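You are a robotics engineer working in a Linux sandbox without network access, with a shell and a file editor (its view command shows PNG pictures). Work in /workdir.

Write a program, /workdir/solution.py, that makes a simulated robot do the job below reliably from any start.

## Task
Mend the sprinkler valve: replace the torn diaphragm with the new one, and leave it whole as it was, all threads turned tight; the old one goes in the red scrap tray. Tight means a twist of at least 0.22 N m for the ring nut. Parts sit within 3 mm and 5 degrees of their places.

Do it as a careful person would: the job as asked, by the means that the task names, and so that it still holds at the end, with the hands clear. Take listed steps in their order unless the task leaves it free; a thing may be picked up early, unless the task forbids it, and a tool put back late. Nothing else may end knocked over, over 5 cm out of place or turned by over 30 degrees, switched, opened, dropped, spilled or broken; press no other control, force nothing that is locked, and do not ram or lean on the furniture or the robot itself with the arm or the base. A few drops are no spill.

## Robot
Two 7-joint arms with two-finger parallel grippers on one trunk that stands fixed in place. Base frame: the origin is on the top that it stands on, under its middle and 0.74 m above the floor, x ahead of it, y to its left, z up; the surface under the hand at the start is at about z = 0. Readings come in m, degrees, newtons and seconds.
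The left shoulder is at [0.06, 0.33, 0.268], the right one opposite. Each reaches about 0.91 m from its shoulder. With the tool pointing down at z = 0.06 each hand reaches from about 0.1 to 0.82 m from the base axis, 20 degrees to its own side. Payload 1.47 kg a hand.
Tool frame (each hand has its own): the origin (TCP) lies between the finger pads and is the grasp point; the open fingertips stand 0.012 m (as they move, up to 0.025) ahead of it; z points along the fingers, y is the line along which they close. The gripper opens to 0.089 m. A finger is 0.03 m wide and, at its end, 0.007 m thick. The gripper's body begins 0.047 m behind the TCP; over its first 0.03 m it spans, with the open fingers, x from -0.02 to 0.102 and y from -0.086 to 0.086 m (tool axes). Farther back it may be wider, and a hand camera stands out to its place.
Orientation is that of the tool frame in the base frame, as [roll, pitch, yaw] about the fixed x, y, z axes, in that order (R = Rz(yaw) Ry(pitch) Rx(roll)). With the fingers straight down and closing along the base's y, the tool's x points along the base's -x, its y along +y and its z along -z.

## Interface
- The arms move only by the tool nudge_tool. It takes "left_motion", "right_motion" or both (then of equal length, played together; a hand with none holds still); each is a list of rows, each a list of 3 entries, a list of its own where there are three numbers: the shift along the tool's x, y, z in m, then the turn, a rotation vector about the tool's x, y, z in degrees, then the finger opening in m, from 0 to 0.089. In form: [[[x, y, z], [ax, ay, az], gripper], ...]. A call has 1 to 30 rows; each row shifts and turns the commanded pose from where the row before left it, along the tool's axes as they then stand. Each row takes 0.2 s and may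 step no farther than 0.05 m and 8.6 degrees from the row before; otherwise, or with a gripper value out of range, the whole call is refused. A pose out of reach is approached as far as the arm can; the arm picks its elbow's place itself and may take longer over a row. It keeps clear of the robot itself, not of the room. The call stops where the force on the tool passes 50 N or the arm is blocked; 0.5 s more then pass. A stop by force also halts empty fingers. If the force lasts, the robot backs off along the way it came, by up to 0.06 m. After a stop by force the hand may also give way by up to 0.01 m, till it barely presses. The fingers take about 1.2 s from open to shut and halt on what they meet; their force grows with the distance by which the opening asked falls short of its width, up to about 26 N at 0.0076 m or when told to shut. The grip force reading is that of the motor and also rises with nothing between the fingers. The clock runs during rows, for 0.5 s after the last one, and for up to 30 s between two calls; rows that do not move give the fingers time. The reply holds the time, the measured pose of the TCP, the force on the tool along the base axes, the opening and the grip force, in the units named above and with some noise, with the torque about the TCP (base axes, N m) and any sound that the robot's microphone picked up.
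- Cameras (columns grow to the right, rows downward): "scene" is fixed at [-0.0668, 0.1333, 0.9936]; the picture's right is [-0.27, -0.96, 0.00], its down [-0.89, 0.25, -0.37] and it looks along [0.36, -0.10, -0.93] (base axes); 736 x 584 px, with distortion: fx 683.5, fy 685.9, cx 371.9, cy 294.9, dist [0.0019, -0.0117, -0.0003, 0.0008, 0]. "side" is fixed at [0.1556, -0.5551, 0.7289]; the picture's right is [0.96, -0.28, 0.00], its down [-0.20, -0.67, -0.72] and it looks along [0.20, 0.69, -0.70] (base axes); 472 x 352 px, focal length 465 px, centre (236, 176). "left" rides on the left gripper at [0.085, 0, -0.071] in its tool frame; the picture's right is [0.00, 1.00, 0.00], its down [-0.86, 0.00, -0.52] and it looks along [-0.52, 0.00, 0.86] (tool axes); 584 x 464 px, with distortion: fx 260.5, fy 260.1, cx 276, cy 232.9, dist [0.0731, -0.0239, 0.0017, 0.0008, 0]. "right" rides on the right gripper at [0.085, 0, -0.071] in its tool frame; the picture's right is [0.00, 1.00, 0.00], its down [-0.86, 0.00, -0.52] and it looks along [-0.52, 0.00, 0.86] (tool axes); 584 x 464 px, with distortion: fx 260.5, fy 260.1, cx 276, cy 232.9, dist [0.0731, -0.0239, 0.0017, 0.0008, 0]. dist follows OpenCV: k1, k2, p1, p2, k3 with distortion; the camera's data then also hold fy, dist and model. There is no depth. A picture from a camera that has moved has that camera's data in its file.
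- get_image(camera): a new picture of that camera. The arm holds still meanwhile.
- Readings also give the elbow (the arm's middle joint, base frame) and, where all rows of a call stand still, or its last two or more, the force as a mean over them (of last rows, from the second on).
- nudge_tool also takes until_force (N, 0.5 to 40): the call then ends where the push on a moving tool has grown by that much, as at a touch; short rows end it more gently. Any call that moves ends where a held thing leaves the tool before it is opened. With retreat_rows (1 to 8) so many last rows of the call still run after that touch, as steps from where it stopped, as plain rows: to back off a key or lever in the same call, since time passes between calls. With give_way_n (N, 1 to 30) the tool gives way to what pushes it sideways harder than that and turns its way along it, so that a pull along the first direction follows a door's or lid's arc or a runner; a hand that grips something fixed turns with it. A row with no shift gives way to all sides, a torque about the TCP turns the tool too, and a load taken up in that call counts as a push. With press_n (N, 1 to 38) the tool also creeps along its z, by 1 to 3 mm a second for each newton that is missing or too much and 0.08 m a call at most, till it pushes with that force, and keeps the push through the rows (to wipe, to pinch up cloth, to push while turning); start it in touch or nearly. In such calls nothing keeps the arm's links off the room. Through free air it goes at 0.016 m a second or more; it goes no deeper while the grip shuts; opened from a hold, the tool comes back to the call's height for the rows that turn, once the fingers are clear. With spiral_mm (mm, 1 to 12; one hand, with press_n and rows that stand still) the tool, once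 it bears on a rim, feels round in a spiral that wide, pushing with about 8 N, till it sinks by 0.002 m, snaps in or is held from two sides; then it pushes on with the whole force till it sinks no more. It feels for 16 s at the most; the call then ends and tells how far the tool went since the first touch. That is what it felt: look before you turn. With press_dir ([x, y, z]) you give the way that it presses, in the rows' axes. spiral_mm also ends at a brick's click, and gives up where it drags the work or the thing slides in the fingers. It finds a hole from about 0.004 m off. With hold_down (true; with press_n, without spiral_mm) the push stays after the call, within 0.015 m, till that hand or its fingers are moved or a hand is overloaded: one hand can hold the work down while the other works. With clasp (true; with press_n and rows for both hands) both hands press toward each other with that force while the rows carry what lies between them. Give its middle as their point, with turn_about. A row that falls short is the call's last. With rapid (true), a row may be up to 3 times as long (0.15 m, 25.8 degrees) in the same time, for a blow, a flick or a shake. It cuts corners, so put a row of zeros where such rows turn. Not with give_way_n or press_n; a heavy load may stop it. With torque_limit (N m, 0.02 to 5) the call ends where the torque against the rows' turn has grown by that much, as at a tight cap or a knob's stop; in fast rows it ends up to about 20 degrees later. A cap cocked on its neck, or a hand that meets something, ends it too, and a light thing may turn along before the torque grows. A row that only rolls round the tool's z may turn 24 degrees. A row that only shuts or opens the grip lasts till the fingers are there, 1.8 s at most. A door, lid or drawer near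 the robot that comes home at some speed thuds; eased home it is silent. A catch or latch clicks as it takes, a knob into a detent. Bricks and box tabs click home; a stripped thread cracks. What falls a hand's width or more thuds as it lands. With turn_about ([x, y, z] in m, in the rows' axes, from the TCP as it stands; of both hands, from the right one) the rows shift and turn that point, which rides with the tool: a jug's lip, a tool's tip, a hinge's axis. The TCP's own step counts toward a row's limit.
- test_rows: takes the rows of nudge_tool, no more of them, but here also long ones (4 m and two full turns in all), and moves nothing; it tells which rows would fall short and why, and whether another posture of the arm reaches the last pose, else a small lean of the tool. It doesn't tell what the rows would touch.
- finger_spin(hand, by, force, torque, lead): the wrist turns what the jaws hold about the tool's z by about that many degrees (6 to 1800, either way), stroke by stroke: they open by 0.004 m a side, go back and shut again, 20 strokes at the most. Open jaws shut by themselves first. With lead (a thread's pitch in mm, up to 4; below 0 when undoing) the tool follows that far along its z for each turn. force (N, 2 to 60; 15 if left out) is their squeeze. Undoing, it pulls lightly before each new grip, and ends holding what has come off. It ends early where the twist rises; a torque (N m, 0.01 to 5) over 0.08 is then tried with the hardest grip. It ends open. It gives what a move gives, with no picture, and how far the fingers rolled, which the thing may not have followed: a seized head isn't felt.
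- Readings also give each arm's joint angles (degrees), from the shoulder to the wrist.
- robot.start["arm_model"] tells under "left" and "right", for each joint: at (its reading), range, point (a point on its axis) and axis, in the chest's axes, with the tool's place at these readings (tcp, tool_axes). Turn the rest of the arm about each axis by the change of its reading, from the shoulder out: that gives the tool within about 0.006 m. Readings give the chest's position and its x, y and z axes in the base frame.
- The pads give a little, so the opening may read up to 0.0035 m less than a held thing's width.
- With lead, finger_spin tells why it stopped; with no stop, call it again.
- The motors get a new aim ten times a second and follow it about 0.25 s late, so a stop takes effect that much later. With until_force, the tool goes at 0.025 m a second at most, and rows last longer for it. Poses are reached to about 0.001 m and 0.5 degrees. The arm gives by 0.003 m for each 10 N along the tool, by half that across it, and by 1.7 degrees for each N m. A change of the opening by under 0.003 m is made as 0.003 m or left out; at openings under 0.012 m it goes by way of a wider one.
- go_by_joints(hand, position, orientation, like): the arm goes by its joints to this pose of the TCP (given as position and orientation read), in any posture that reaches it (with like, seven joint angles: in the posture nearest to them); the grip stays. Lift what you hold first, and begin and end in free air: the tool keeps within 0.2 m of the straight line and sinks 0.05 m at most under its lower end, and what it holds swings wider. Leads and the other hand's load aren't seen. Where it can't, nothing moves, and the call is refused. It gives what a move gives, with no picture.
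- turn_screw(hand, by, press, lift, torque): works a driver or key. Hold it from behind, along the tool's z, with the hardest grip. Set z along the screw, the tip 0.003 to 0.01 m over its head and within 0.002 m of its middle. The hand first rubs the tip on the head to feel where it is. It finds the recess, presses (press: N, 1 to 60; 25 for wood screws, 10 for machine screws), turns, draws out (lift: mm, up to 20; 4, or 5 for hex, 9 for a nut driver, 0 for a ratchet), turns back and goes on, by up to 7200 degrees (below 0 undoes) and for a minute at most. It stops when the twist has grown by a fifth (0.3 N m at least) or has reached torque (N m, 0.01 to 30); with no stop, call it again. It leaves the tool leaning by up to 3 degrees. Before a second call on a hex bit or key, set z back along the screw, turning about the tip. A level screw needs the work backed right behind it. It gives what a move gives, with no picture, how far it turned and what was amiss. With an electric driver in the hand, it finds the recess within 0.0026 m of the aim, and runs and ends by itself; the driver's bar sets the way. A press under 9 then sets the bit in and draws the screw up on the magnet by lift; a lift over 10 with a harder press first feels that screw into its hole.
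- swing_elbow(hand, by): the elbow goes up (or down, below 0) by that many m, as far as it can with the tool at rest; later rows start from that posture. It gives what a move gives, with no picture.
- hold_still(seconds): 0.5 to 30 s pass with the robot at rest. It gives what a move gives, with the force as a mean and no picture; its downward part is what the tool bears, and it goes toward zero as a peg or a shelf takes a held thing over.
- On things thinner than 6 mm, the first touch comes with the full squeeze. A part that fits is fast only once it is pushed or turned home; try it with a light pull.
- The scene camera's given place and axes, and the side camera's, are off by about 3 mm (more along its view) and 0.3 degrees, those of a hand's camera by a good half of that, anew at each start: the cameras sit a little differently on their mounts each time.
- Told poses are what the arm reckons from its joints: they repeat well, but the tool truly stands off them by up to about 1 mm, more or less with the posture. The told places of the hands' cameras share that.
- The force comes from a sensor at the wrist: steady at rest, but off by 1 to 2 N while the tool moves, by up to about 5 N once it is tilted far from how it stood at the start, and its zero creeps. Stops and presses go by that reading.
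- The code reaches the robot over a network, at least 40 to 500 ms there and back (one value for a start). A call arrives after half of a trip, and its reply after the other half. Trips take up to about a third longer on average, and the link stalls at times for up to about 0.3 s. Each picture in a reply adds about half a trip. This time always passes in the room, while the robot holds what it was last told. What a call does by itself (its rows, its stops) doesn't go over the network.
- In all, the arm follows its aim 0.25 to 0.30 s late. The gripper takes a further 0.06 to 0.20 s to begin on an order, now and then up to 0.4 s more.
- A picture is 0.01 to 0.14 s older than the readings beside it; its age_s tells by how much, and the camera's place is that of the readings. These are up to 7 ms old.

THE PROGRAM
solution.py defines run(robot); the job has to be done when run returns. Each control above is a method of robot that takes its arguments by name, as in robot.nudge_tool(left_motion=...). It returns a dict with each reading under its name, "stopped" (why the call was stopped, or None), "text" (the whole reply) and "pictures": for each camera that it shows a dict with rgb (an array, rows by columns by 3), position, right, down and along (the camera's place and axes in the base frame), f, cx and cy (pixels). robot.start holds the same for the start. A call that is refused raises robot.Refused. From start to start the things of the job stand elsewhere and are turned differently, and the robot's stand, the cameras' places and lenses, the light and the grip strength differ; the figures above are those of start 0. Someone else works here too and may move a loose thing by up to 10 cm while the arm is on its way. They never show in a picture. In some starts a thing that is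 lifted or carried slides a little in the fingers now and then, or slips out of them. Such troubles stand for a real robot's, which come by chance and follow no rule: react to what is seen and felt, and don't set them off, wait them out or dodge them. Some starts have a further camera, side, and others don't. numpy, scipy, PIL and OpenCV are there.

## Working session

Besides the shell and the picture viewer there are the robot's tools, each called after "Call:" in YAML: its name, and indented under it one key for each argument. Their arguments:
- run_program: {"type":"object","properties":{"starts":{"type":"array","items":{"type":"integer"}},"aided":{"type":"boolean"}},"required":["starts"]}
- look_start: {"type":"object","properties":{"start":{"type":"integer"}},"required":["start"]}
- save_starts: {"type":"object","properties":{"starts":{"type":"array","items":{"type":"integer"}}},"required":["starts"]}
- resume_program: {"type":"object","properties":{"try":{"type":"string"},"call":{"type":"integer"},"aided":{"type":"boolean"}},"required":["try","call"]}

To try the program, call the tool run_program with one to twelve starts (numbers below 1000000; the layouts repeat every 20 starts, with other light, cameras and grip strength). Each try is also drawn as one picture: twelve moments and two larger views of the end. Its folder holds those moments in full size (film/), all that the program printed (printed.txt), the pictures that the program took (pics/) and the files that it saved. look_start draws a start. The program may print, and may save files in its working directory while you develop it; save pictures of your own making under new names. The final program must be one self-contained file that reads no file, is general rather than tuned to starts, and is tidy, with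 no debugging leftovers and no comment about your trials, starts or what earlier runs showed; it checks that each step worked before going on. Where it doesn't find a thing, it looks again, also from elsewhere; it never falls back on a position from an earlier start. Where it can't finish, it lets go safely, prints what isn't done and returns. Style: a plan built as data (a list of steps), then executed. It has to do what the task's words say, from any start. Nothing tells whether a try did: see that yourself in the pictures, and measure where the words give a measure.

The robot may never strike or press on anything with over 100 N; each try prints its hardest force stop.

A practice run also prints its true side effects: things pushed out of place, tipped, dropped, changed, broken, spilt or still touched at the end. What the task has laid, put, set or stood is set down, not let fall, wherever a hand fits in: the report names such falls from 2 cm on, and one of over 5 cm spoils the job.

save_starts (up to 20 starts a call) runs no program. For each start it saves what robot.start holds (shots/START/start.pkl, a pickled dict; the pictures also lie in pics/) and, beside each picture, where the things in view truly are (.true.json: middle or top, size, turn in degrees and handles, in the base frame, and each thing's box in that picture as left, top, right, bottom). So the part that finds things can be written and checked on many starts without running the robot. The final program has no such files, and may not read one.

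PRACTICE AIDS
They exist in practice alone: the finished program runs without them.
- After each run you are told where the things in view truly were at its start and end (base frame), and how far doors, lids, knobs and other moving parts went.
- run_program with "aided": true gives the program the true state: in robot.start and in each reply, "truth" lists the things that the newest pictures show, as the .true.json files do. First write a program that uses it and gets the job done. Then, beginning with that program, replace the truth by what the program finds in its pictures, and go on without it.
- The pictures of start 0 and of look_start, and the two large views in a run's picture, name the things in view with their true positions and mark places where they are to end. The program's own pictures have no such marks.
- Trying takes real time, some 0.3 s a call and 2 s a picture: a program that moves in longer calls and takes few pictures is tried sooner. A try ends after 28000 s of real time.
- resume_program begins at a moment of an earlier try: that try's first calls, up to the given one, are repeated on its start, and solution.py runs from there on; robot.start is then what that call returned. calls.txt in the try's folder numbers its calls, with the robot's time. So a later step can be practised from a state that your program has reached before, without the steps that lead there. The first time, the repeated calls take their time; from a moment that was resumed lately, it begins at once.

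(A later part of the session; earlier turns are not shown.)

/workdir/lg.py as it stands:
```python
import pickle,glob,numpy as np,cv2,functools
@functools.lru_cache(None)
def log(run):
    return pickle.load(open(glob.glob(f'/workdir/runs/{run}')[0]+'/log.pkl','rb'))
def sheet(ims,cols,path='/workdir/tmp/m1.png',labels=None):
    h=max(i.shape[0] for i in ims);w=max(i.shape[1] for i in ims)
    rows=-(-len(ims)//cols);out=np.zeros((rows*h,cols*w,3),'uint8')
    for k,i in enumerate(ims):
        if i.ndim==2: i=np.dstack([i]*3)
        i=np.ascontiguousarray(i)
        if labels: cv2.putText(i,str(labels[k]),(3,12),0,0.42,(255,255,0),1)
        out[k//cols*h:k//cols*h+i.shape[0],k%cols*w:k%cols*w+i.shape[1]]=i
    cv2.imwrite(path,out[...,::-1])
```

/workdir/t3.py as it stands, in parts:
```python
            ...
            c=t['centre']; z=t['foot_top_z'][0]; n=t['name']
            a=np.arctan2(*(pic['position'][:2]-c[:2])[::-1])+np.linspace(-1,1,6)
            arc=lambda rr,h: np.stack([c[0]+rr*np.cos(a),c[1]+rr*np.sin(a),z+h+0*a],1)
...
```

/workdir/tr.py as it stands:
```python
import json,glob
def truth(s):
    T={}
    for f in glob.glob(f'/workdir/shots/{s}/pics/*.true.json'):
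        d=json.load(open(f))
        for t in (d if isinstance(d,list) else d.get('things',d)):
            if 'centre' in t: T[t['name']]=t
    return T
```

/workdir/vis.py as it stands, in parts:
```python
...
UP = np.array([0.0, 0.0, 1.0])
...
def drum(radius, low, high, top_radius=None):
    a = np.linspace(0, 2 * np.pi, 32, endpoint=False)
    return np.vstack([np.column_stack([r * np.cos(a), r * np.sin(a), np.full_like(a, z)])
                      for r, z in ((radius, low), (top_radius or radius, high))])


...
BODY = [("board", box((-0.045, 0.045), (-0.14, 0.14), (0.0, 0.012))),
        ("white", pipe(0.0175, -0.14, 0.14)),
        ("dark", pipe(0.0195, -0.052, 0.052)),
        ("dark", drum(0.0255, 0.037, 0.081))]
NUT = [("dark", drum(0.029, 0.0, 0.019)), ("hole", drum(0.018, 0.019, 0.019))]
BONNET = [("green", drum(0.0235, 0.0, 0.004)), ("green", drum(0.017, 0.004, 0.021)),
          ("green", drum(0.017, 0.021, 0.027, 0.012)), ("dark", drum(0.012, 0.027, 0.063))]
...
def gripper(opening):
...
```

View /workdir/tmp/m1.png

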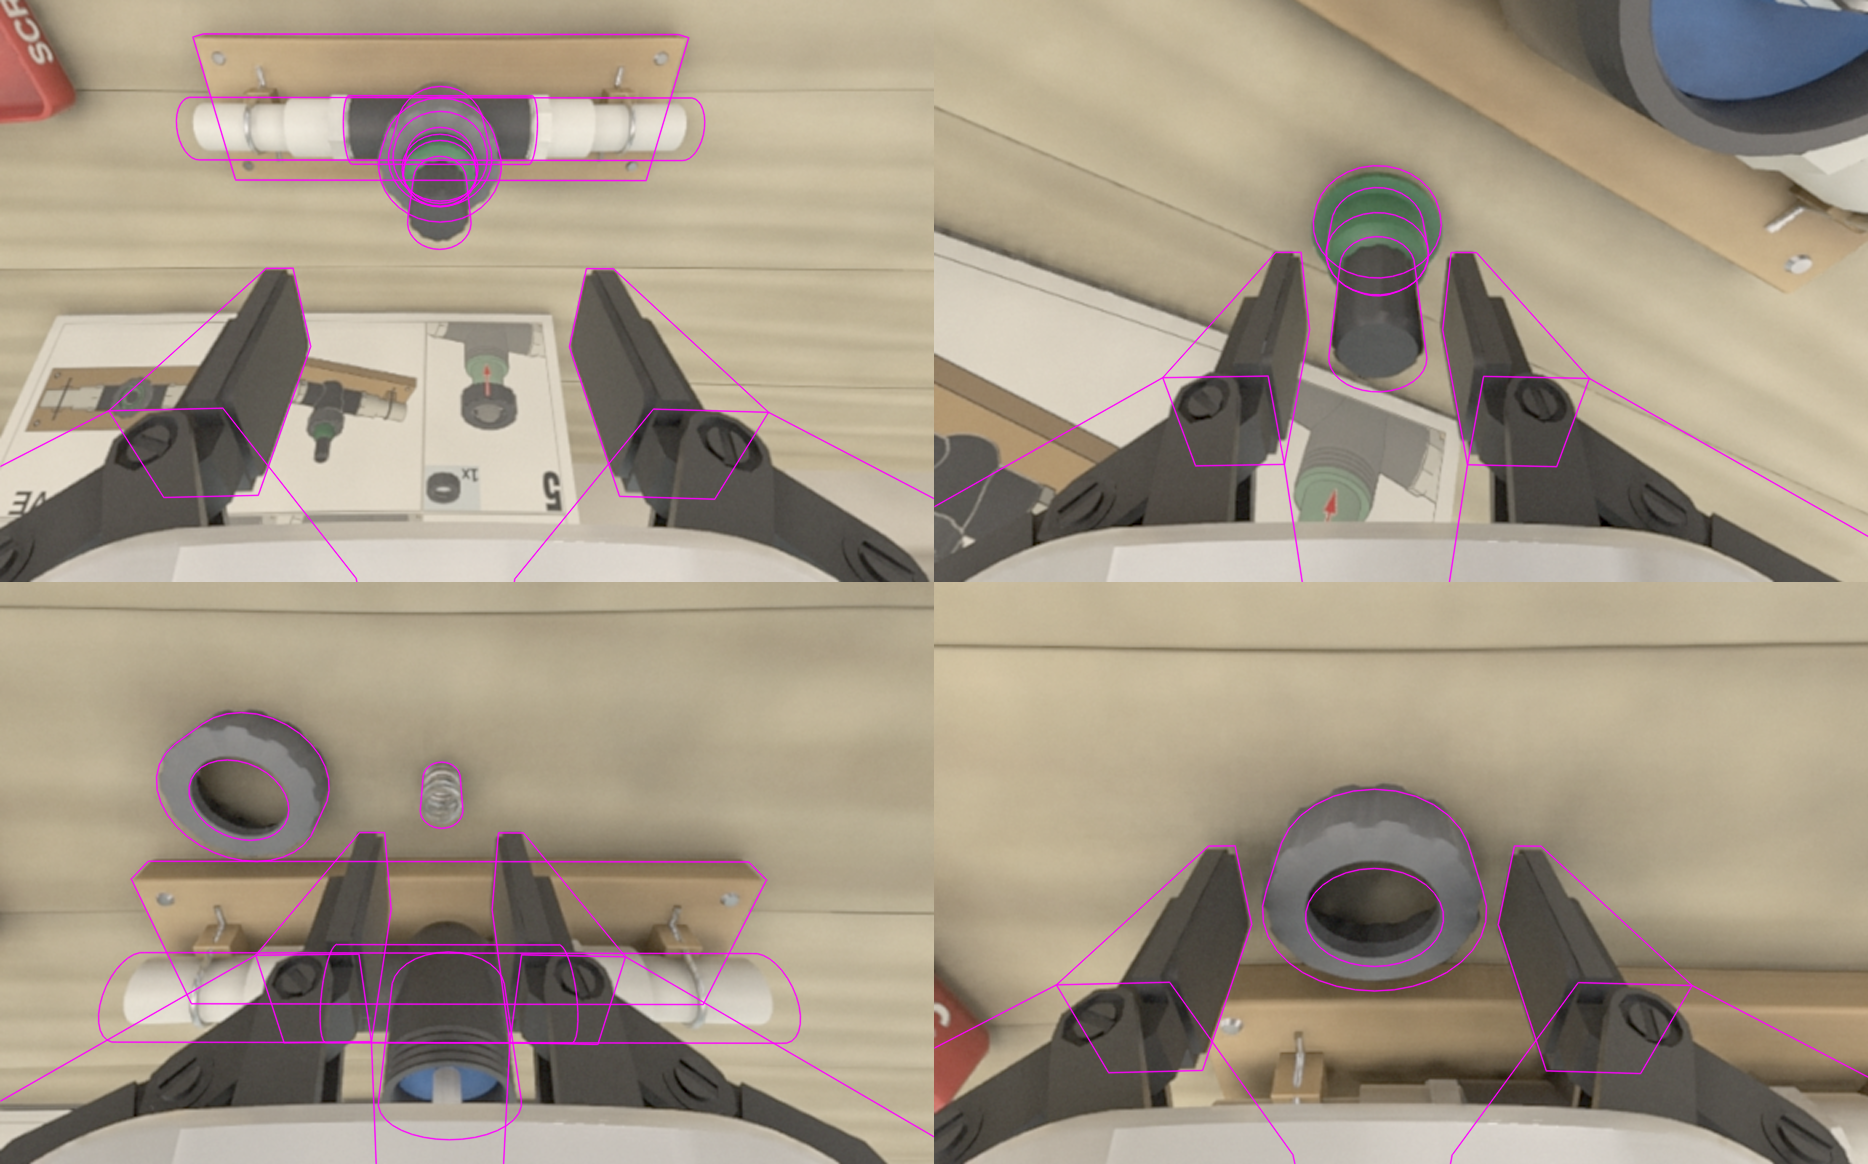

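```bash
cd /workdir; cat >> vis.py <<'E'


def ramp(value, zero, one):
    return np.clip((value - zero) / (one - zero), 0.0, 1.0)


def blur(image, sigma):
    return cv2.GaussianBlur(image, (0, 0), sigma)


def posed(solids, place, axes=np.eye(3)):
    return [(material, points @ axes.T + place) for material, points in solids]


class View:
    """One picture: its geometry, and how much each pixel looks like each material."""

    def __init__(self, picture, shift=np.zeros(3), screens=()):
        self.eye = np.array(picture["position"]) + shift
        self.axes = np.array([picture["right"], picture["down"], picture["along"]])
        self.focal = np.array([picture["f"], picture.get("fy", picture["f"])])
        self.centre = np.array([picture["cx"], picture["cy"]])
        self.dist = np.array(picture.get("dist", np.zeros(5)), float)
        self.size = np.array(picture["rgb"].shape[1::-1])
        hidden = np.zeros(picture["rgb"].shape[:2], np.uint8)
        for points in screens:
            cv2.fillConvexPoly(hidden, cv2.convexHull(np.int32(self.project(points))), 1)
        if screens:
            hidden[int(0.9 * self.size[1]):] = 1
        self.seen = np.float32(1 - cv2.dilate(hidden, np.ones((7, 7))))
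        self.looks = self.materials(picture["rgb"])

    def materials(self, rgb):
        log = np.log(blur(np.float32(rgb), 0.7) + 6)
        tone = np.dstack([log[..., 0] - log[..., 1], log[..., 2] - log[..., 1], log.mean(axis=2)])
        sample = tone[::4, ::4][self.seen[::4, ::4] > 0]
        wood = np.array([0.09, -0.3, 0.0])
        for width in (0.1, 0.06, 0.04, 0.03, 0.03):
            weight = np.exp(-np.sum((sample - wood)[:, :2] ** 2, axis=1) / (2 * width ** 2))
            wood = weight @ sample / weight.sum()
        red, blue, light = np.moveaxis(tone - np.float32(wood), 2, 0)
        looks = {"blue": ramp(blue - red, 0.45, 1.1), "green": ramp(-red - blue, 0.05, 0.45),
                 "red": ramp(red, 0.25, 0.65)}
        plain = 1 - np.maximum.reduce(list(looks.values()))
        pale = ramp(blue - red, 0.05, 0.22) * plain
        looks["board"] = ramp(red - blue, 0.05, 0.18) * plain
        looks["white"] = pale * ramp(light, -0.25, 0.15)
        looks["dark"] = np.maximum(pale * ramp(light, 0.15, -0.15), plain * ramp(light, -0.6, -1.0))
        looks["grey"] = pale * ramp(light, 0.3, 0.05)
        grain = np.abs(light - blur(light, 1.5))
        looks["coil"] = ramp(blur(grain, 1.0), 0.015, 0.05)
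        return looks

    def project(self, points):
        local = (points - self.eye) @ self.axes.T
        flat = np.clip(local[..., :2] / np.maximum(local[..., 2:], 1e-3), -1.6, 1.6)
        x, y = flat[..., 0], flat[..., 1]
        k1, k2, p1, p2, k3 = self.dist
        rr = x * x + y * y
        bent = np.minimum(rr, 2.2)
        scale = 1 + bent * (k1 + bent * (k2 + bent * k3))
        return np.stack([x * scale + 2 * p1 * x * y + p2 * (rr + 2 * x * x),
                         y * scale + 2 * p2 * x * y + p1 * (rr + 2 * y * y)], axis=-1) * self.focal + self.centre

    def window(self, image, low, high):
        """The part of a map between two pixel corners, zero outside the picture."""
        return cv2.warpAffine(image, np.float32([[1, 0, -low[0]], [0, 1, -low[1]]]), tuple(map(int, high - low)),
                              flags=cv2.INTER_NEAREST)

    def match(self, solids, reach, edge):
        """Slide the solids' outline over the picture: the best shift on the table, and its fit (0 to 1)."""
        middle = np.vstack([points for _, points in solids]).mean(axis=0)
        pixel = self.project(middle)
        if np.any(pixel < 0) or np.any(pixel > self.size):
            return np.zeros(3), 0.0
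        per_metre = (self.project(middle + 0.001 * np.eye(3)[:2]) - pixel).T / 0.001
        scale = np.abs(per_metre).sum(axis=1).max()
        sigma, slack = max(1.2, edge * scale), int(reach * scale) + 2
        outlines = [(material, self.project(points)) for material, points in solids]
        corners = np.vstack([outline for _, outline in outlines])
        low, high = np.int32(corners.min(axis=0) - 3 * sigma), np.int32(corners.max(axis=0) + 3 * sigma)
        names = list({material for material, _ in solids})
        canvas = np.zeros(3 * (high - low)[::-1], np.uint8)
        for material, outline in outlines:
            hull = cv2.convexHull(np.int32(16 * (3 * (outline - low) + 1)))
            cv2.fillConvexPoly(canvas, hull, names.index(material) + 1, shift=4)
        seen = self.window(self.seen, low, high)
        response, whole, shown = 0.0, 0.0, 0.0
        for index, material in enumerate(names):
            if material in self.looks:
                mask = cv2.resize(np.float32(canvas == index + 1), seen.shape[::-1], interpolation=cv2.INTER_AREA)
                mask = blur(mask, 0.8)
                kernel = mask - blur(mask, sigma)
                whole, shown = whole + np.sum(kernel * mask), shown + np.sum(kernel * mask * seen)
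                area = self.window(self.looks[material], low - slack, high + slack)
                response = response + cv2.matchTemplate(area, kernel * seen, cv2.TM_CCORR)
        row, column = np.unravel_index(np.argmax(response[1:-1, 1:-1]), (2 * slack - 1,) * 2)
        peak = response[row:row + 3, column:column + 3]
        fine = [np.clip((c - a) / max(2 * (2 * b - a - c), 1e-9), -1, 1) for a, b, c in (peak[1], peak[:, 1])]
        shift = np.linalg.solve(per_metre, np.array([column, row]) + 1 - slack + fine)
        return np.append(shift, 0.0), peak[1, 1] / max(shown, 0.5 * whole)

    def fit(self, solids, place, axes=np.eye(3), reach=0.008):
        """The place near the given one at which the solids match the picture best, and the fit."""
        for reach, edge in ((reach, 0.003), (0.002, 0.0015)):
            shift, quality = self.match(posed(solids, place, axes), reach, edge)
            place = place + shift
        return place, quality
E
sed -i 's/^NUT = .*/NUT = [("grey", drum(0.029, 0.0, 0.0175)), ("hole", drum(0.018, 0.018, 0.018))]/; s/pipe(0.0175, -0.14, 0.14)/pipe(0.0155, -0.13, 0.13)/; s/pipe(0.0195, -0.052, 0.052)/pipe(0.018, -0.05, 0.05)/; s/drum(0.0255, 0.037, 0.081)/drum(0.0245, 0.025, 0.081)/' vis.py
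cat > t5.py <<'E'
from lg import *
import vis,sys
from vis import *
RUNS=['013_start%d'%s for s in (1,2,3)]+['014_start%d'%s for s in (4,5,6,8,9,10,11,13,14,15)]
N=dict(nut='ring nut', bonnet='valve bonnet', spring='valve spring', new='new diaphragm')
def T(e,n):
    t=[t for t in e['truth'] if t['name']==n]
    return np.array([*t[0]['centre'][:2],t[0]['foot_top_z'][0]]) if t else None
def view(e,shift=np.zeros(3)):
    return View(e['pic'],e['R']@shift,[P@e['R'].T+e['p'] for P in gripper(e['w'])[1:]])
def data():
    D=[]
    for r in RUNS:
        for e in log(r):
            k,_,t=e['tag'].partition(':')
            if e['tag'] in('valve','high','valve:low','end'):
                D.append((r,'valve',e['tag'],e,T(e,'ring nut')*[1,1,0],view(e)))
            elif k in N and t in('far','hover','open','after') and not e['held']:
                p=T(e,N[k])
                if p is not None and p[2]<.005: D.append((r,k,t,e,p,view(e)))
    return D
def shapes():
    return dict(nut=vis.NUT,bonnet=vis.BONNET,spring=vis.SPRING,new=vis.NEW,valve=[('grey' if m=='grey' else m,P) for m,P in posed(vis.NUT[:1],.072*UP)]+posed(vis.BONNET[1:],.075*UP))
def evaluate(D,S,show=True):
    rows=[]
    for r,k,t,e,p,v in D:
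        q,Q=v.fit(S[k],p+[.002,-.001,0]); rows.append((r,k,t,e['R'].T@(q-p),Q,e['R'].T@(p+[0,0,.09 if k=='valve' else .01]-v.eye)))
    out={}
    for r in RUNS:
        X=[x for x in rows if x[0]==r and x[4]>.2 and np.linalg.norm(x[3])<.006]
        A=np.concatenate([[[1,0,-x[5][0]/x[5][2]],[0,1,-x[5][1]/x[5][2]]] for x in X]); b=np.concatenate([x[3][:2] for x in X])
        c=np.linalg.solve(A.T@A+.05*np.eye(3),A.T@b)
        if show: print(r,(1000*c).round(1),end='; ')
        for x in rows:
            if x[0]==r: out.setdefault((x[1],x[2]),[]).append([*(1000*(x[3][:2]-c[:2]+c[2]*x[5][:2]/x[5][2])),x[4]])
    if show:
        print()
        for k,X in sorted(out.items()):
            X=np.array(X); print(k,len(X),'mean',X.mean(0).round(2),'sd',X.std(0).round(2),'max',np.abs(X[:,:2]).max(0).round(1),'minQ',X[:,2].min().round(2))
    return out
if __name__=='__main__':
    import time; t=time.time(); D=data(); print(len(D),time.time()-t); t=time.time(); evaluate(D,shapes()); print(time.time()-t)
E
python3 t5.py; free -g
```

```text
256 10.726903200149536
013_start1 [-3.4 -2.   2.5]; 013_start2 [-1.2  0.2 -0.2]; 013_start3 [-1.2 -1.9 -0.3]; 014_start4 [-3.  -1.7  0.7]; 014_start5 [ 0.5 -1.  -1.2]; 014_start6 [-2.7  1.3  1.5]; 014_start8 [-1.5 -1.2  1.9]; 014_start9 [ 0.5 -0.1 -0.9]; 014_start10 [-4.4 -0.3  3.5]; 014_start11 [-0.7  0.9 -0.9]; 014_start13 [0.9 0.4 0.9]; 014_start14 [-3.9 -1.2  2.7]; 014_start15 [ 0.5 -0.2  0.1]; 
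('bonnet', 'after') 13 mean [-2.01 -0.01  0.76] sd [0.62 0.37 0.04] max [3.8 0.9] minQ 0.65
('bonnet', 'far') 13 mean [-1.27 -0.03  0.81] sd [0.66 0.34 0.03] max [3.3 0.6] minQ 0.75
('bonnet', 'hover') 13 mean [-2.    0.08  0.78] sd [0.74 0.39 0.03] max [4.3 0.8] minQ 0.72
('bonnet', 'open') 13 mean [-2.85  0.07  0.66] sd [0.75 0.58 0.09] max [4.7 1.1] minQ 0.45
('new', 'far') 14 mean [ 1.38 -0.26  0.94] sd [0.55 0.39 0.05] max [2.1 0.9] minQ 0.87
('new', 'hover') 14 mean [ 1.54 -0.05  0.82] sd [0.67 0.35 0.06] max [2.8 0.6] minQ 0.74
('new', 'open') 14 mean [ 0.57 -0.07  0.53] sd [0.74 0.46 0.08] max [2.  0.9] minQ 0.44
('nut', 'after') 13 mean [ 0.63 -0.21  0.69] sd [0.63 0.36 0.05] max [1.3 0.7] minQ 0.57
('nut', 'far') 15 mean [ 0.97 -0.34  0.82] sd [0.86 0.35 0.05] max [3.  0.8] minQ 0.74
('nut', 'hover') 15 mean [ 0.53 -1.1   0.7 ] sd [0.96 3.67 0.05] max [ 2.7 14.8] minQ 0.6
('nut', 'open') 13 mean [ 0.69 -0.08  0.59] sd [0.95 0.42 0.08] max [2.1 0.8] minQ 0.45
('spring', 'after') 13 mean [1.18 1.16 0.56] sd [1.05 1.65 0.16] max [3.4 6.5] minQ 0.11
('spring', 'far') 14 mean [1.53 0.37 0.7 ] sd [1.15 1.59 0.13] max [3.1 3.2] minQ 0.55
('spring', 'hover') 14 mean [1.05 0.76 0.57] sd [1.07 0.73 0.09] max [2.6 1.9] minQ 0.34
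('spring', 'open') 13 mean [2.69 0.02 0.72] sd [0.99 0.53 0.09] max [4. 1.] minQ 0.56
('valve', 'end') 13 mean [-2.4  -0.29  0.64] sd [0.65 0.76 0.02] max [3.3 2.3] minQ 0.59
('valve', 'high') 13 mean [-1.13 -0.25  0.58] sd [0.67 0.5  0.03] max [2.8 1. ] minQ 0.53
('valve', 'valve') 13 mean [-1.96 -0.09  0.6 ] sd [0.73 0.35 0.03] max [4.4 0.9] minQ 0.56
('valve', 'valve:low') 13 mean [-5.75 -0.25  0.48] sd [1.8  0.61 0.04] max [9.  1.3] minQ 0.41
1.2455732822418213
               total        used        free      shared  buff/cache   available
Mem:               3           0           3           0           0           3
Swap:              0           0           0
```

```bash
cd /workdir; cat > t6.py <<'E'
from t5 import *
D=data()
D=[d for d in D if not(d[1]=='valve' and d[2]=='valve:low')]
M=dict(
 nut=(lambda a:[("grey",drum(a[0],a[1],a[2],a[5])),("hole",drum(a[3],a[4],a[4]))],[29,0,17.5,18,18,28]),
 bonnet=(lambda a:[("green",drum(a[0],a[1],a[2])),("green",drum(a[3],a[2],a[4])),("green",drum(a[3],a[4],a[5],a[6])),("dark",drum(a[6],a[5],a[7]))],[23.5,1,4,17,21,27,12,62]),
 new=(lambda a:[("blue",drum(a[0],a[1],a[2])),("white",drum(a[3],a[2],a[4]))],[19.5,0,4,4.2,27]),
 spring=(lambda a:[("coil",drum(a[0],a[1],a[2]))],[8,0,25]))
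for k,(f,a) in M.items():
    a=np.array(a,float); E=[d for d in D if d[1]==k and d[2]!='far']
    def score(a):
        S=f(a/1000); return np.mean([v.fit(S,p,reach=.005)[1] for _,_,_,_,p,v in E])
    best=score(a); b0=best
    for step in (1,1,.5,.5,.25):
        for i in range(len(a)):
            for s in (step,-step):
                while True:
                    b=a.copy(); b[i]+=s; q=score(b)
                    if q>best+2e-4: a,best=b,q
                    else: break
    print(k,a,b0,best,flush=True)
E
python3 t6.py
```

```text
nut [29.    1.   17.25 16.   15.25 29.  ] 0.62912524 0.73289394
bonnet [24.5   0.    2.5  16.25 21.   27.25 12.   55.25] 0.7247903 0.8868791
new [18.75  1.25  4.75  4.95 24.75] 0.6779369 0.81673133
spring [ 9.  -0.5 25. ] 0.6154963 0.69485176
```

```bash
cd /workdir; python3 - <<'E'
import re
s=open('vis.py').read()
a=s.index('NUT = '); b=s.index('TRAY = ')
s=s[:a]+'''NUT = [("grey", drum(0.029, 0.001, 0.0172)), ("hole", drum(0.016, 0.0152, 0.0152))]
BONNET = [("green", drum(0.024, 0.0, 0.0025)), ("green", drum(0.0162, 0.0025, 0.021)),
          ("green", drum(0.0162, 0.021, 0.027, 0.012)), ("dark", drum(0.012, 0.027, 0.056))]
SPRING = [("coil", drum(0.009, 0.0, 0.025))]
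NEW = [("blue", drum(0.019, 0.0012, 0.0047)), ("white", drum(0.0048, 0.0047, 0.025))]
'''+s[b:]
open('vis.py','w').write(s)
E
python3 t5.py
```

```text
256 7.6435816287994385
013_start1 [-2.2 -2.   0.4]; 013_start2 [-1.   0.1  0. ]; 013_start3 [-1.4 -1.9 -0.1]; 014_start4 [-4.4 -1.7  2.3]; 014_start5 [ 0.8 -0.9 -1.4]; 014_start6 [-1.6  1.2 -0.6]; 014_start8 [-1.5 -1.2  1.8]; 014_start9 [ 0.3 -0.1 -0.4]; 014_start10 [-4.2 -0.4  3.6]; 014_start11 [-0.3  0.7 -1.5]; 014_start13 [0.5 0.5 1.6]; 014_start14 [-3.5 -1.1  2.4]; 014_start15 [ 0.7 -0.2 -0.3]; 
('bonnet', 'after') 13 mean [-2.29  0.01  0.9 ] sd [0.52 0.37 0.04] max [3.5 0.9] minQ 0.82
('bonnet', 'far') 13 mean [-1.4  -0.01  0.9 ] sd [0.43 0.34 0.04] max [2.5 0.6] minQ 0.83
('bonnet', 'hover') 13 mean [-2.25  0.11  0.91] sd [0.56 0.41 0.03] max [3.9 0.7] minQ 0.85
('bonnet', 'open') 13 mean [-3.25  0.11  0.8 ] sd [0.71 0.61 0.13] max [5.  1.4] minQ 0.5
('new', 'far') 14 mean [ 1.42 -0.21  1.04] sd [0.38 0.36 0.03] max [2.  0.8] minQ 0.98
('new', 'hover') 14 mean [1.74 0.   0.95] sd [0.5  0.32 0.03] max [2.5 0.5] minQ 0.9
('new', 'open') 14 mean [ 1.72 -0.02  0.65] sd [0.59 0.31 0.08] max [3.  0.5] minQ 0.55
('nut', 'after') 13 mean [ 1.04 -0.17  0.79] sd [0.61 0.37 0.09] max [1.9 0.7] minQ 0.6
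('nut', 'far') 15 mean [ 1.03 -0.28  0.96] sd [0.61 0.34 0.06] max [2.4 0.7] minQ 0.85
('nut', 'hover') 15 mean [ 0.96 -1.05  0.8 ] sd [0.95 3.65 0.09] max [ 2.2 14.7] minQ 0.63
('nut', 'open') 13 mean [0.79 0.34 0.64] sd [1.   0.81 0.11] max [2.  2.6] minQ 0.44
('spring', 'after') 13 mean [0.98 0.7  0.66] sd [1.35 1.77 0.27] max [5.  6.7] minQ 0.13
('spring', 'far') 14 mean [1.26 0.24 0.72] sd [0.7  0.79 0.08] max [2.3 1.9] minQ 0.57
('spring', 'hover') 14 mean [1.17 0.26 0.62] sd [1.31 0.41 0.24] max [4.1 1. ] minQ 0.3
('spring', 'open') 13 mean [1.71 0.2  0.8 ] sd [1.02 0.64 0.14] max [3.2 2.2] minQ 0.44
('valve', 'end') 13 mean [-2.21 -0.2   0.67] sd [0.65 0.74 0.03] max [3.2 2.1] minQ 0.61
('valve', 'high') 13 mean [-0.64 -0.24  0.6 ] sd [0.55 0.47 0.03] max [1.6 1. ] minQ 0.54
('valve', 'valve') 13 mean [-1.65 -0.06  0.62] sd [0.53 0.32 0.03] max [3.4 0.7] minQ 0.58
('valve', 'valve:low') 13 mean [-5.75 -0.26  0.43] sd [1.83 0.96 0.04] max [8.5 1.9] minQ 0.37
1.116776466369629
```

```bash
cd /workdir; cat > t6.py <<'E'
from t5 import *
D=data()
D=[d for d in D if not(d[1]=='valve' and d[2]=='valve:low')]
f=lambda a:[("green",drum(a[0],a[1],a[2])),("green",drum(a[3],a[2],a[4])),("green",drum(a[3],a[4],a[5],a[6])),("dark",drum(a[6],a[5],a[7]))]
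E=[d for d in D if d[1]=='bonnet' and d[2]!='far']
for z0 in (4,5,6,7):
    a=np.array([23.5,z0,z0+2.5,16,z0+20,z0+26,11.5,z0+55.],float)
    def score(a):
        S=f(a/1000); return np.mean([v.fit(S,p,reach=.005)[1] for _,_,_,_,p,v in E])
    best=score(a); b0=best
    for step in (1,.5,.25):
        for i in (0,2,3,4,5,6,7):
            for s in (step,-step):
                while True:
                    b=a.copy(); b[i]+=s; q=score(b)
                    if q>best+2e-4: a,best=b,q
                    else: break
    print(a,b0,best,flush=True)
    vis.BONNET=f(a/1000); o=evaluate([d for d in D if d[1]!='spring'],shapes(),False)
    print({k[0][:3]+k[1][:3]:round(np.mean(X,0)[0],1) for k,X in sorted(o.items())})
E
python3 t6.py | sed 's/np.float64//g'
```

```text
[23.5   4.    8.   16.   24.   31.   11.75 58.  ] 0.8781667 0.9007042
{'bonaft': (-0.8), 'bonfar': (-0.5), 'bonhov': (-0.9), 'bonope': (-1.2), 'newfar': (0.8), 'newhov': (1.0), 'newope': (0.9), 'nutaft': (0.3), 'nutfar': (0.4), 'nuthov': (0.2), 'nutope': (-0.1), 'valend': (-0.8), 'valhig': (0.3), 'valval': (-0.3)}
[23.5   5.    8.5  16.   25.   31.75 11.5  59.  ] 0.8783328 0.8992333
{'bonaft': (-0.5), 'bonfar': (-0.4), 'bonhov': (-0.6), 'bonope': (-0.7), 'newfar': (0.5), 'newhov': (0.8), 'newope': (0.7), 'nutaft': (0.1), 'nutfar': (0.2), 'nuthov': (0.0), 'nutope': (-0.2), 'valend': (-0.6), 'valhig': (0.3), 'valval': (-0.2)}
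[23.5   6.    8.75 16.   25.   32.   11.5  59.  ] 0.8706986 0.9012908
{'bonaft': (-0.4), 'bonfar': (-0.3), 'bonhov': (-0.5), 'bonope': (-0.5), 'newfar': (0.5), 'newhov': (0.8), 'newope': (0.7), 'nutaft': (0.0), 'nutfar': (0.1), 'nuthov': (-0.0), 'nutope': (-0.3), 'valend': (-0.6), 'valhig': (0.3), 'valval': (-0.2)}
[23.5  7.   9.  15.  28.  33.  11.5 59.5] 0.8557431 0.90150785
{'bonaft': (-0.2), 'bonfar': (-0.4), 'bonhov': (-0.4), 'bonope': (-0.1), 'newfar': (0.1), 'newhov': (0.5), 'newope': (0.5), 'nutaft': (-0.2), 'nutfar': (-0.2), 'nuthov': (-0.2), 'nutope': (-0.4), 'valend': (-0.2), 'valhig': (0.6), 'valval': (0.3)}
```

```bash
cd /workdir; python3 - <<'E'
s=open('vis.py').read()
a=s.index('BONNET = '); b=s.index('TRAY = ')
s=s[:a]+'''BONNET = [("green", drum(0.0235, 0.006, 0.009)), ("green", drum(0.016, 0.009, 0.026)),
          ("green", drum(0.016, 0.026, 0.032, 0.0115)), ("dark", drum(0.0115, 0.032, 0.0595))]
SPRING = [("coil", drum(0.009, 0.0, 0.025))]
NEW = [("blue", drum(0.019, 0.0005, 0.004)), ("white", drum(0.0048, 0.004, 0.0245))]
'''+s[b:]
open('vis.py','w').write(s)
E
cat > t7.py <<'E'
from t5 import *
D=[d for d in data() if d[1]=='spring' and d[2]=='hover']
ims=[]
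for r,k,t,e,p,v in D[:14]:
    u=np.int32(v.project(p+.012*UP)); lo,hi=u-32,u+32
    rgb=e['pic']['rgb']
    log=np.log(blur(np.float32(rgb),.7)+6); bg=np.log(np.float32(cv2.medianBlur(rgb,51))+6)
    d=log-bg
    A=[v.window(rgb,lo,hi),255*v.window(v.looks['coil'],lo,hi),255*v.window(ramp(d[...,2]-d[...,0],-.05,.3),lo,hi)]
    ims.append(np.vstack([cv2.resize(np.uint8(a if a.ndim==3 else np.dstack([a]*3)),None,fx=2.1,fy=2.1) for a in A]))
sheet(ims,14,labels=[d[0][4:] for d in D])
E
python3 t7.py
```

```text
(no output)
```

View /workdir/tmp/m1.png

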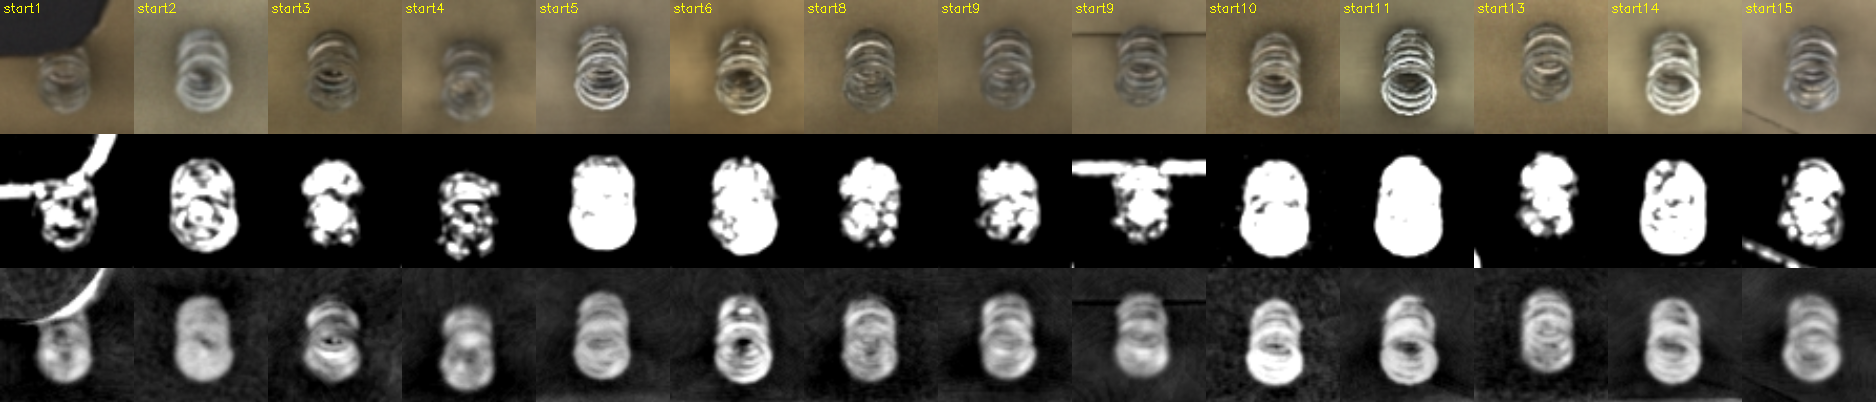

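```bash
cd /workdir; python3 - <<'E'
s=open('vis.py').read()
s=s.replace('''        grain = np.abs(light - blur(light, 1.5))
        looks["coil"] = ramp(blur(grain, 1.0), 0.015, 0.05)
''','''        self.raw = red, blue, light, plain
''')
open('vis.py','w').write(s)
E
cat > t8.py <<'E'
from t5 import *
D=data()
for d in D:
    d[5].looks={k:v for k,v in d[5].looks.items()}
def setl(name,f):
    for d in D: d[5].looks[name]=np.float32(f(*d[5].raw))
def rep(k,S=None):
    o=evaluate(D,S or shapes(),False)
    print('   ',' | '.join('%s %.1f/%.2f/%.2f mx%.1f Q%.2f/%.2f'%(kk[1],np.mean(X,0)[0],*np.std(X,0)[:2],np.abs(np.array(X)[:,:2]-np.mean(X,0)[:2]).max(),np.mean(X,0)[2],np.min(X,0)[2]) for kk,X in sorted(o.items()) if kk[0]==k),flush=True)
D[:]=[d for d in D if not(d[0]=='014_start11' and d[1]=='nut' and d[2]=='hover') and d[2]!='valve:low']
def top(x,n): return x-blur(cv2.morphologyEx(blur(x,1.5),cv2.MORPH_OPEN,np.ones((n,n))),3)
vis.SPRING=[("coil", drum(0.008, 0.0, 0.025))]
for nm,f in dict(lin=lambda r,b,l,p:np.clip((b-r)/.16,-.3,1.5)*p,
  th1=lambda r,b,l,p:ramp(top(b-r,41),.03,.15)*p, th2=lambda r,b,l,p:ramp(top(b-r,41),.02,.2)*p, th3=lambda r,b,l,p:ramp(top(b-r,41),.04,.12)*p).items():
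    print(nm); setl('coil',f); rep('spring')
for nm,f in dict(a=lambda r,b,l,p:ramp(b-r,.05,.22)*p*ramp(l,.3,.05), b=lambda r,b,l,p:ramp(b-r,.03,.3)*p*ramp(l,.3,.05), c=lambda r,b,l,p:ramp(b-r-.25*l,.12,.38)*p*ramp(l,.3,.05),d=lambda r,b,l,p:ramp(b-r-.12*l,.08,.33)*p*ramp(l,.3,.05)).items():
    print(nm); setl('grey',f); rep('nut')
rep('bonnet');rep('new');rep('valve')
E
python3 t8.py
```

```text
bash:  3167 Killed                     python3 t8.py
```

```bash
cd /workdir; cat > t8.py <<'E'
from lg import *
import lg,vis,os
from vis import *
from t5 import T,view,RUNS,N
def shapes():
    return dict(nut=vis.NUT,bonnet=vis.BONNET,spring=vis.SPRING,new=vis.NEW,valve=posed(vis.NUT[:1],.072*UP)+posed(vis.BONNET[1:],.075*UP))
if not os.path.exists('tmp/ds_nut.pkl'):
    DS={}
    for r in RUNS:
        D=[]
        for e in log(r):
            k,_,t=e['tag'].partition(':')
            if e['tag'] in('valve','high','end'): D.append((r,'valve',e['tag'],e,T(e,'ring nut')*[1,1,0]))
            elif k in N and t in('far','hover','open','after') and not e['held']:
                p=T(e,N[k])
                if p is not None and p[2]<.005 and (r,k,t)!=('014_start11','nut','hover'): D.append((r,k,t,e,p))
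        lg.log.cache_clear()
        A,b=[],[]
        for _,k,t,e,p in D:
            if k=='spring' or t=='open': continue
            v=view(e); q,Q=v.fit(shapes()[k],p); d=e['R'].T@(p+[0,0,.1 if k=='valve' else .01]-v.eye)
            A+=[[1,0,-d[0]/d[2]],[0,1,-d[1]/d[2]]]; b+=list((e['R'].T@(q-p))[:2])
        A=np.array(A); c=np.linalg.solve(A.T@A+.05*np.eye(3),A.T@b); print(r,(c*1000).round(1))
        for d in D: DS.setdefault(d[1],[]).append((*d,-c))
    for k,D in DS.items(): pickle.dump(D,open(f'tmp/ds_{k}.pkl','wb'))
    del DS
def load(k): return [(*d,view(d[3],d[5])) for d in pickle.load(open(f'tmp/ds_{k}.pkl','rb'))]
def rep(D,S):
    o={}
    for r,k,t,e,p,c,v in D:
        q,Q=v.fit(S,p+[.002,-.001,0]); o.setdefault(t,[]).append([*(1000*e['R'].T@(q-p))[:2],Q])
    print('   ',' | '.join('%s %.1f/%.2f/%.2f mx%.1f Q%.2f/%.2f'%(t,np.mean(X,0)[0],*np.std(X,0)[:2],np.abs(np.array(X)[:,:2]-np.mean(X,0)[:2]).max(),np.mean(X,0)[2],np.min(X,0)[2]) for t,X in sorted(o.items())),flush=True)
def setl(D,name,f):
    for d in D: d[6].looks[name]=np.float32(f(*d[6].raw))
def top(x,n): return x-blur(cv2.morphologyEx(blur(x,1.5),cv2.MORPH_OPEN,np.ones((n,n))),3)
if __name__=='__main__':
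    D=load('spring')
    for nm,f in dict(lin=lambda r,b,l,p:np.clip((b-r)/.16,-.3,1.5)*p,
      th1=lambda r,b,l,p:ramp(top(b-r,41),.03,.15)*p, th2=lambda r,b,l,p:ramp(top(b-r,41),.02,.2)*p, th3=lambda r,b,l,p:ramp(top(b-r,41),.04,.12)*p).items():
        print(nm); setl(D,'coil',f); rep(D,[("coil", drum(0.008, 0.0, 0.025))])
    D=None; D=load('nut')
    for nm,f in dict(a=lambda r,b,l,p:ramp(b-r,.05,.22)*p*ramp(l,.3,.05), b=lambda r,b,l,p:ramp(b-r,.03,.3)*p*ramp(l,.3,.05), c=lambda r,b,l,p:ramp(b-r-.25*l,.12,.38)*p*ramp(l,.3,.05),d=lambda r,b,l,p:ramp(b-r-.12*l,.08,.33)*p*ramp(l,.3,.05)).items():
        print(nm); setl(D,'grey',f); rep(D,vis.NUT)
    for k in('bonnet','new','valve'):
        D=None; D=load(k); print(k); rep(D,shapes()[k])
E
python3 t8.py
```

```text
013_start1 [-2.5 -1.9  2.9]
013_start2 [ 0.1 -0.2  0.1]
013_start3 [-0.5 -2.  -0. ]
014_start4 [-3.7 -1.6  0.8]
014_start5 [ 2.  -0.9 -1.9]
014_start6 [-0.4  1.  -0.6]
014_start8 [ 0.  -1.3  0.9]
014_start9 [ 0.6 -0.3  0.4]
014_start10 [-2.  -0.6  0.9]
014_start11 [ 1.2  0.6 -2.5]
014_start13 [1.1 0.3 2.5]
014_start14 [-2.6 -1.1  2.8]
014_start15 [ 2.  -0.3 -0.7]
lin
    after 0.6/0.51/0.25 mx1.0 Q1.16/0.47 | far -0.3/0.41/0.34 mx0.7 Q1.12/0.81 | hover 0.5/0.42/0.29 mx1.1 Q1.14/0.84 | open 1.0/0.87/0.47 mx1.7 Q1.15/0.85
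th1
    after 0.6/0.52/0.24 mx1.1 Q0.93/0.26 | far -0.1/0.39/0.34 mx0.8 Q1.00/0.82 | hover 0.4/0.42/0.30 mx1.2 Q0.95/0.66 | open 0.9/0.84/0.46 mx1.7 Q0.88/0.69
th2
    after 0.6/0.52/0.25 mx1.1 Q0.84/0.22 | far -0.1/0.38/0.34 mx0.7 Q0.88/0.68 | hover 0.5/0.42/0.30 mx1.2 Q0.86/0.59 | open 0.9/0.84/0.47 mx1.6 Q0.81/0.62
th3
    after 0.6/0.52/0.24 mx1.1 Q0.97/0.28 | far -0.1/0.40/0.34 mx0.8 Q1.05/0.90 | hover 0.4/0.42/0.31 mx1.1 Q1.00/0.69 | open 0.9/0.84/0.45 mx1.7 Q0.91/0.72
a
    after 0.1/0.33/0.31 mx0.7 Q0.81/0.56 | far 0.0/0.47/0.36 mx1.1 Q0.97/0.89 | hover 0.2/0.32/0.26 mx0.7 Q0.85/0.69 | open 0.1/0.76/0.66 mx1.9 Q0.67/0.47
b
    after 0.2/0.29/0.31 mx0.7 Q0.76/0.55 | far 0.0/0.46/0.36 mx1.1 Q0.85/0.78 | hover 0.3/0.38/0.26 mx0.7 Q0.78/0.65 | open 0.2/0.75/0.41 mx1.5 Q0.64/0.46
c
    after 0.1/0.61/0.27 mx1.2 Q0.56/0.38 | far 0.3/0.53/0.46 mx1.2 Q0.69/0.47 | hover 0.2/0.55/0.28 mx1.0 Q0.61/0.41 | open -0.1/1.34/0.31 mx3.4 Q0.46/0.29
d
    after 0.1/0.33/0.39 mx1.0 Q0.69/0.48 | far 0.2/0.48/0.41 mx1.1 Q0.83/0.73 | hover 0.3/0.39/0.26 mx0.8 Q0.73/0.60 | open 0.1/1.06/0.32 mx2.8 Q0.57/0.38
bonnet
    after -0.3/0.32/0.34 mx0.8 Q0.94/0.88 | far -0.3/0.25/0.31 mx0.6 Q0.95/0.87 | hover -0.4/0.30/0.38 mx0.8 Q0.95/0.88 | open -0.4/0.42/0.48 mx0.9 Q0.85/0.65
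new
    far 0.2/0.24/0.38 mx0.8 Q1.05/0.99 | hover 0.5/0.39/0.35 mx0.7 Q0.97/0.92 | open 0.5/0.57/0.39 mx1.4 Q0.68/0.62
valve
    end -0.4/0.76/0.70 mx1.8 Q0.80/0.76 | high 0.3/0.33/0.48 mx1.0 Q0.70/0.62 | valve -0.1/0.22/0.31 mx0.5 Q0.72/0.69
```

```bash
cd /workdir
python3 - <<'E'
s=open('vis.py').read()
s=s.replace('''        looks["grey"] = pale * ramp(light, 0.3, 0.05)
''','''        looks["grey"] = ramp(blue - red, 0.03, 0.3) * plain * ramp(light, 0.3, 0.05)
        ground = cv2.morphologyEx(blur(blue - red, 1.5), cv2.MORPH_OPEN, np.ones((41, 41)))
        looks["coil"] = ramp(blue - red - blur(ground, 3), 0.03, 0.15) * plain
        looks["wood"] = ramp(np.abs(blue - red), 0.14, 0.08) * ramp(np.abs(blue + red), 0.14, 0.08) * ramp(light, -1.0, -0.7)
''').replace('drum(0.009, 0.0, 0.025)','drum(0.008, -0.0005, 0.0245)')
open('vis.py','w').write(s)
E
cat > t9.py <<'E'
from lg import *
import lg,sys
from vis import *
from tr import truth
def ortho(v,img,res=.005):
    X,Y=np.meshgrid(np.arange(.7,-.1,-res),np.arange(.55,-.55,-res),indexing='ij')
    u=np.float32(v.project(np.dstack([X,Y,0*X])))
    return cv2.remap(img,u[...,0],u[...,1],cv2.INTER_LINEAR)
if __name__=='__main__':
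  ims=[]
  for s in range(40):
    d=pickle.load(open(f'shots/{s}/start.pkl','rb')); p=d['pictures']['scene']; v=View(p)
    im=ortho(v,p['rgb']); w=ortho(v,v.looks['wood'])
    im[w<.5]=im[w<.5]//2+np.uint8([127,0,127]); ims.append(im)
  sheet(ims,8,labels=range(40))
E
python3 t9.py
```

```text
(no output)
```

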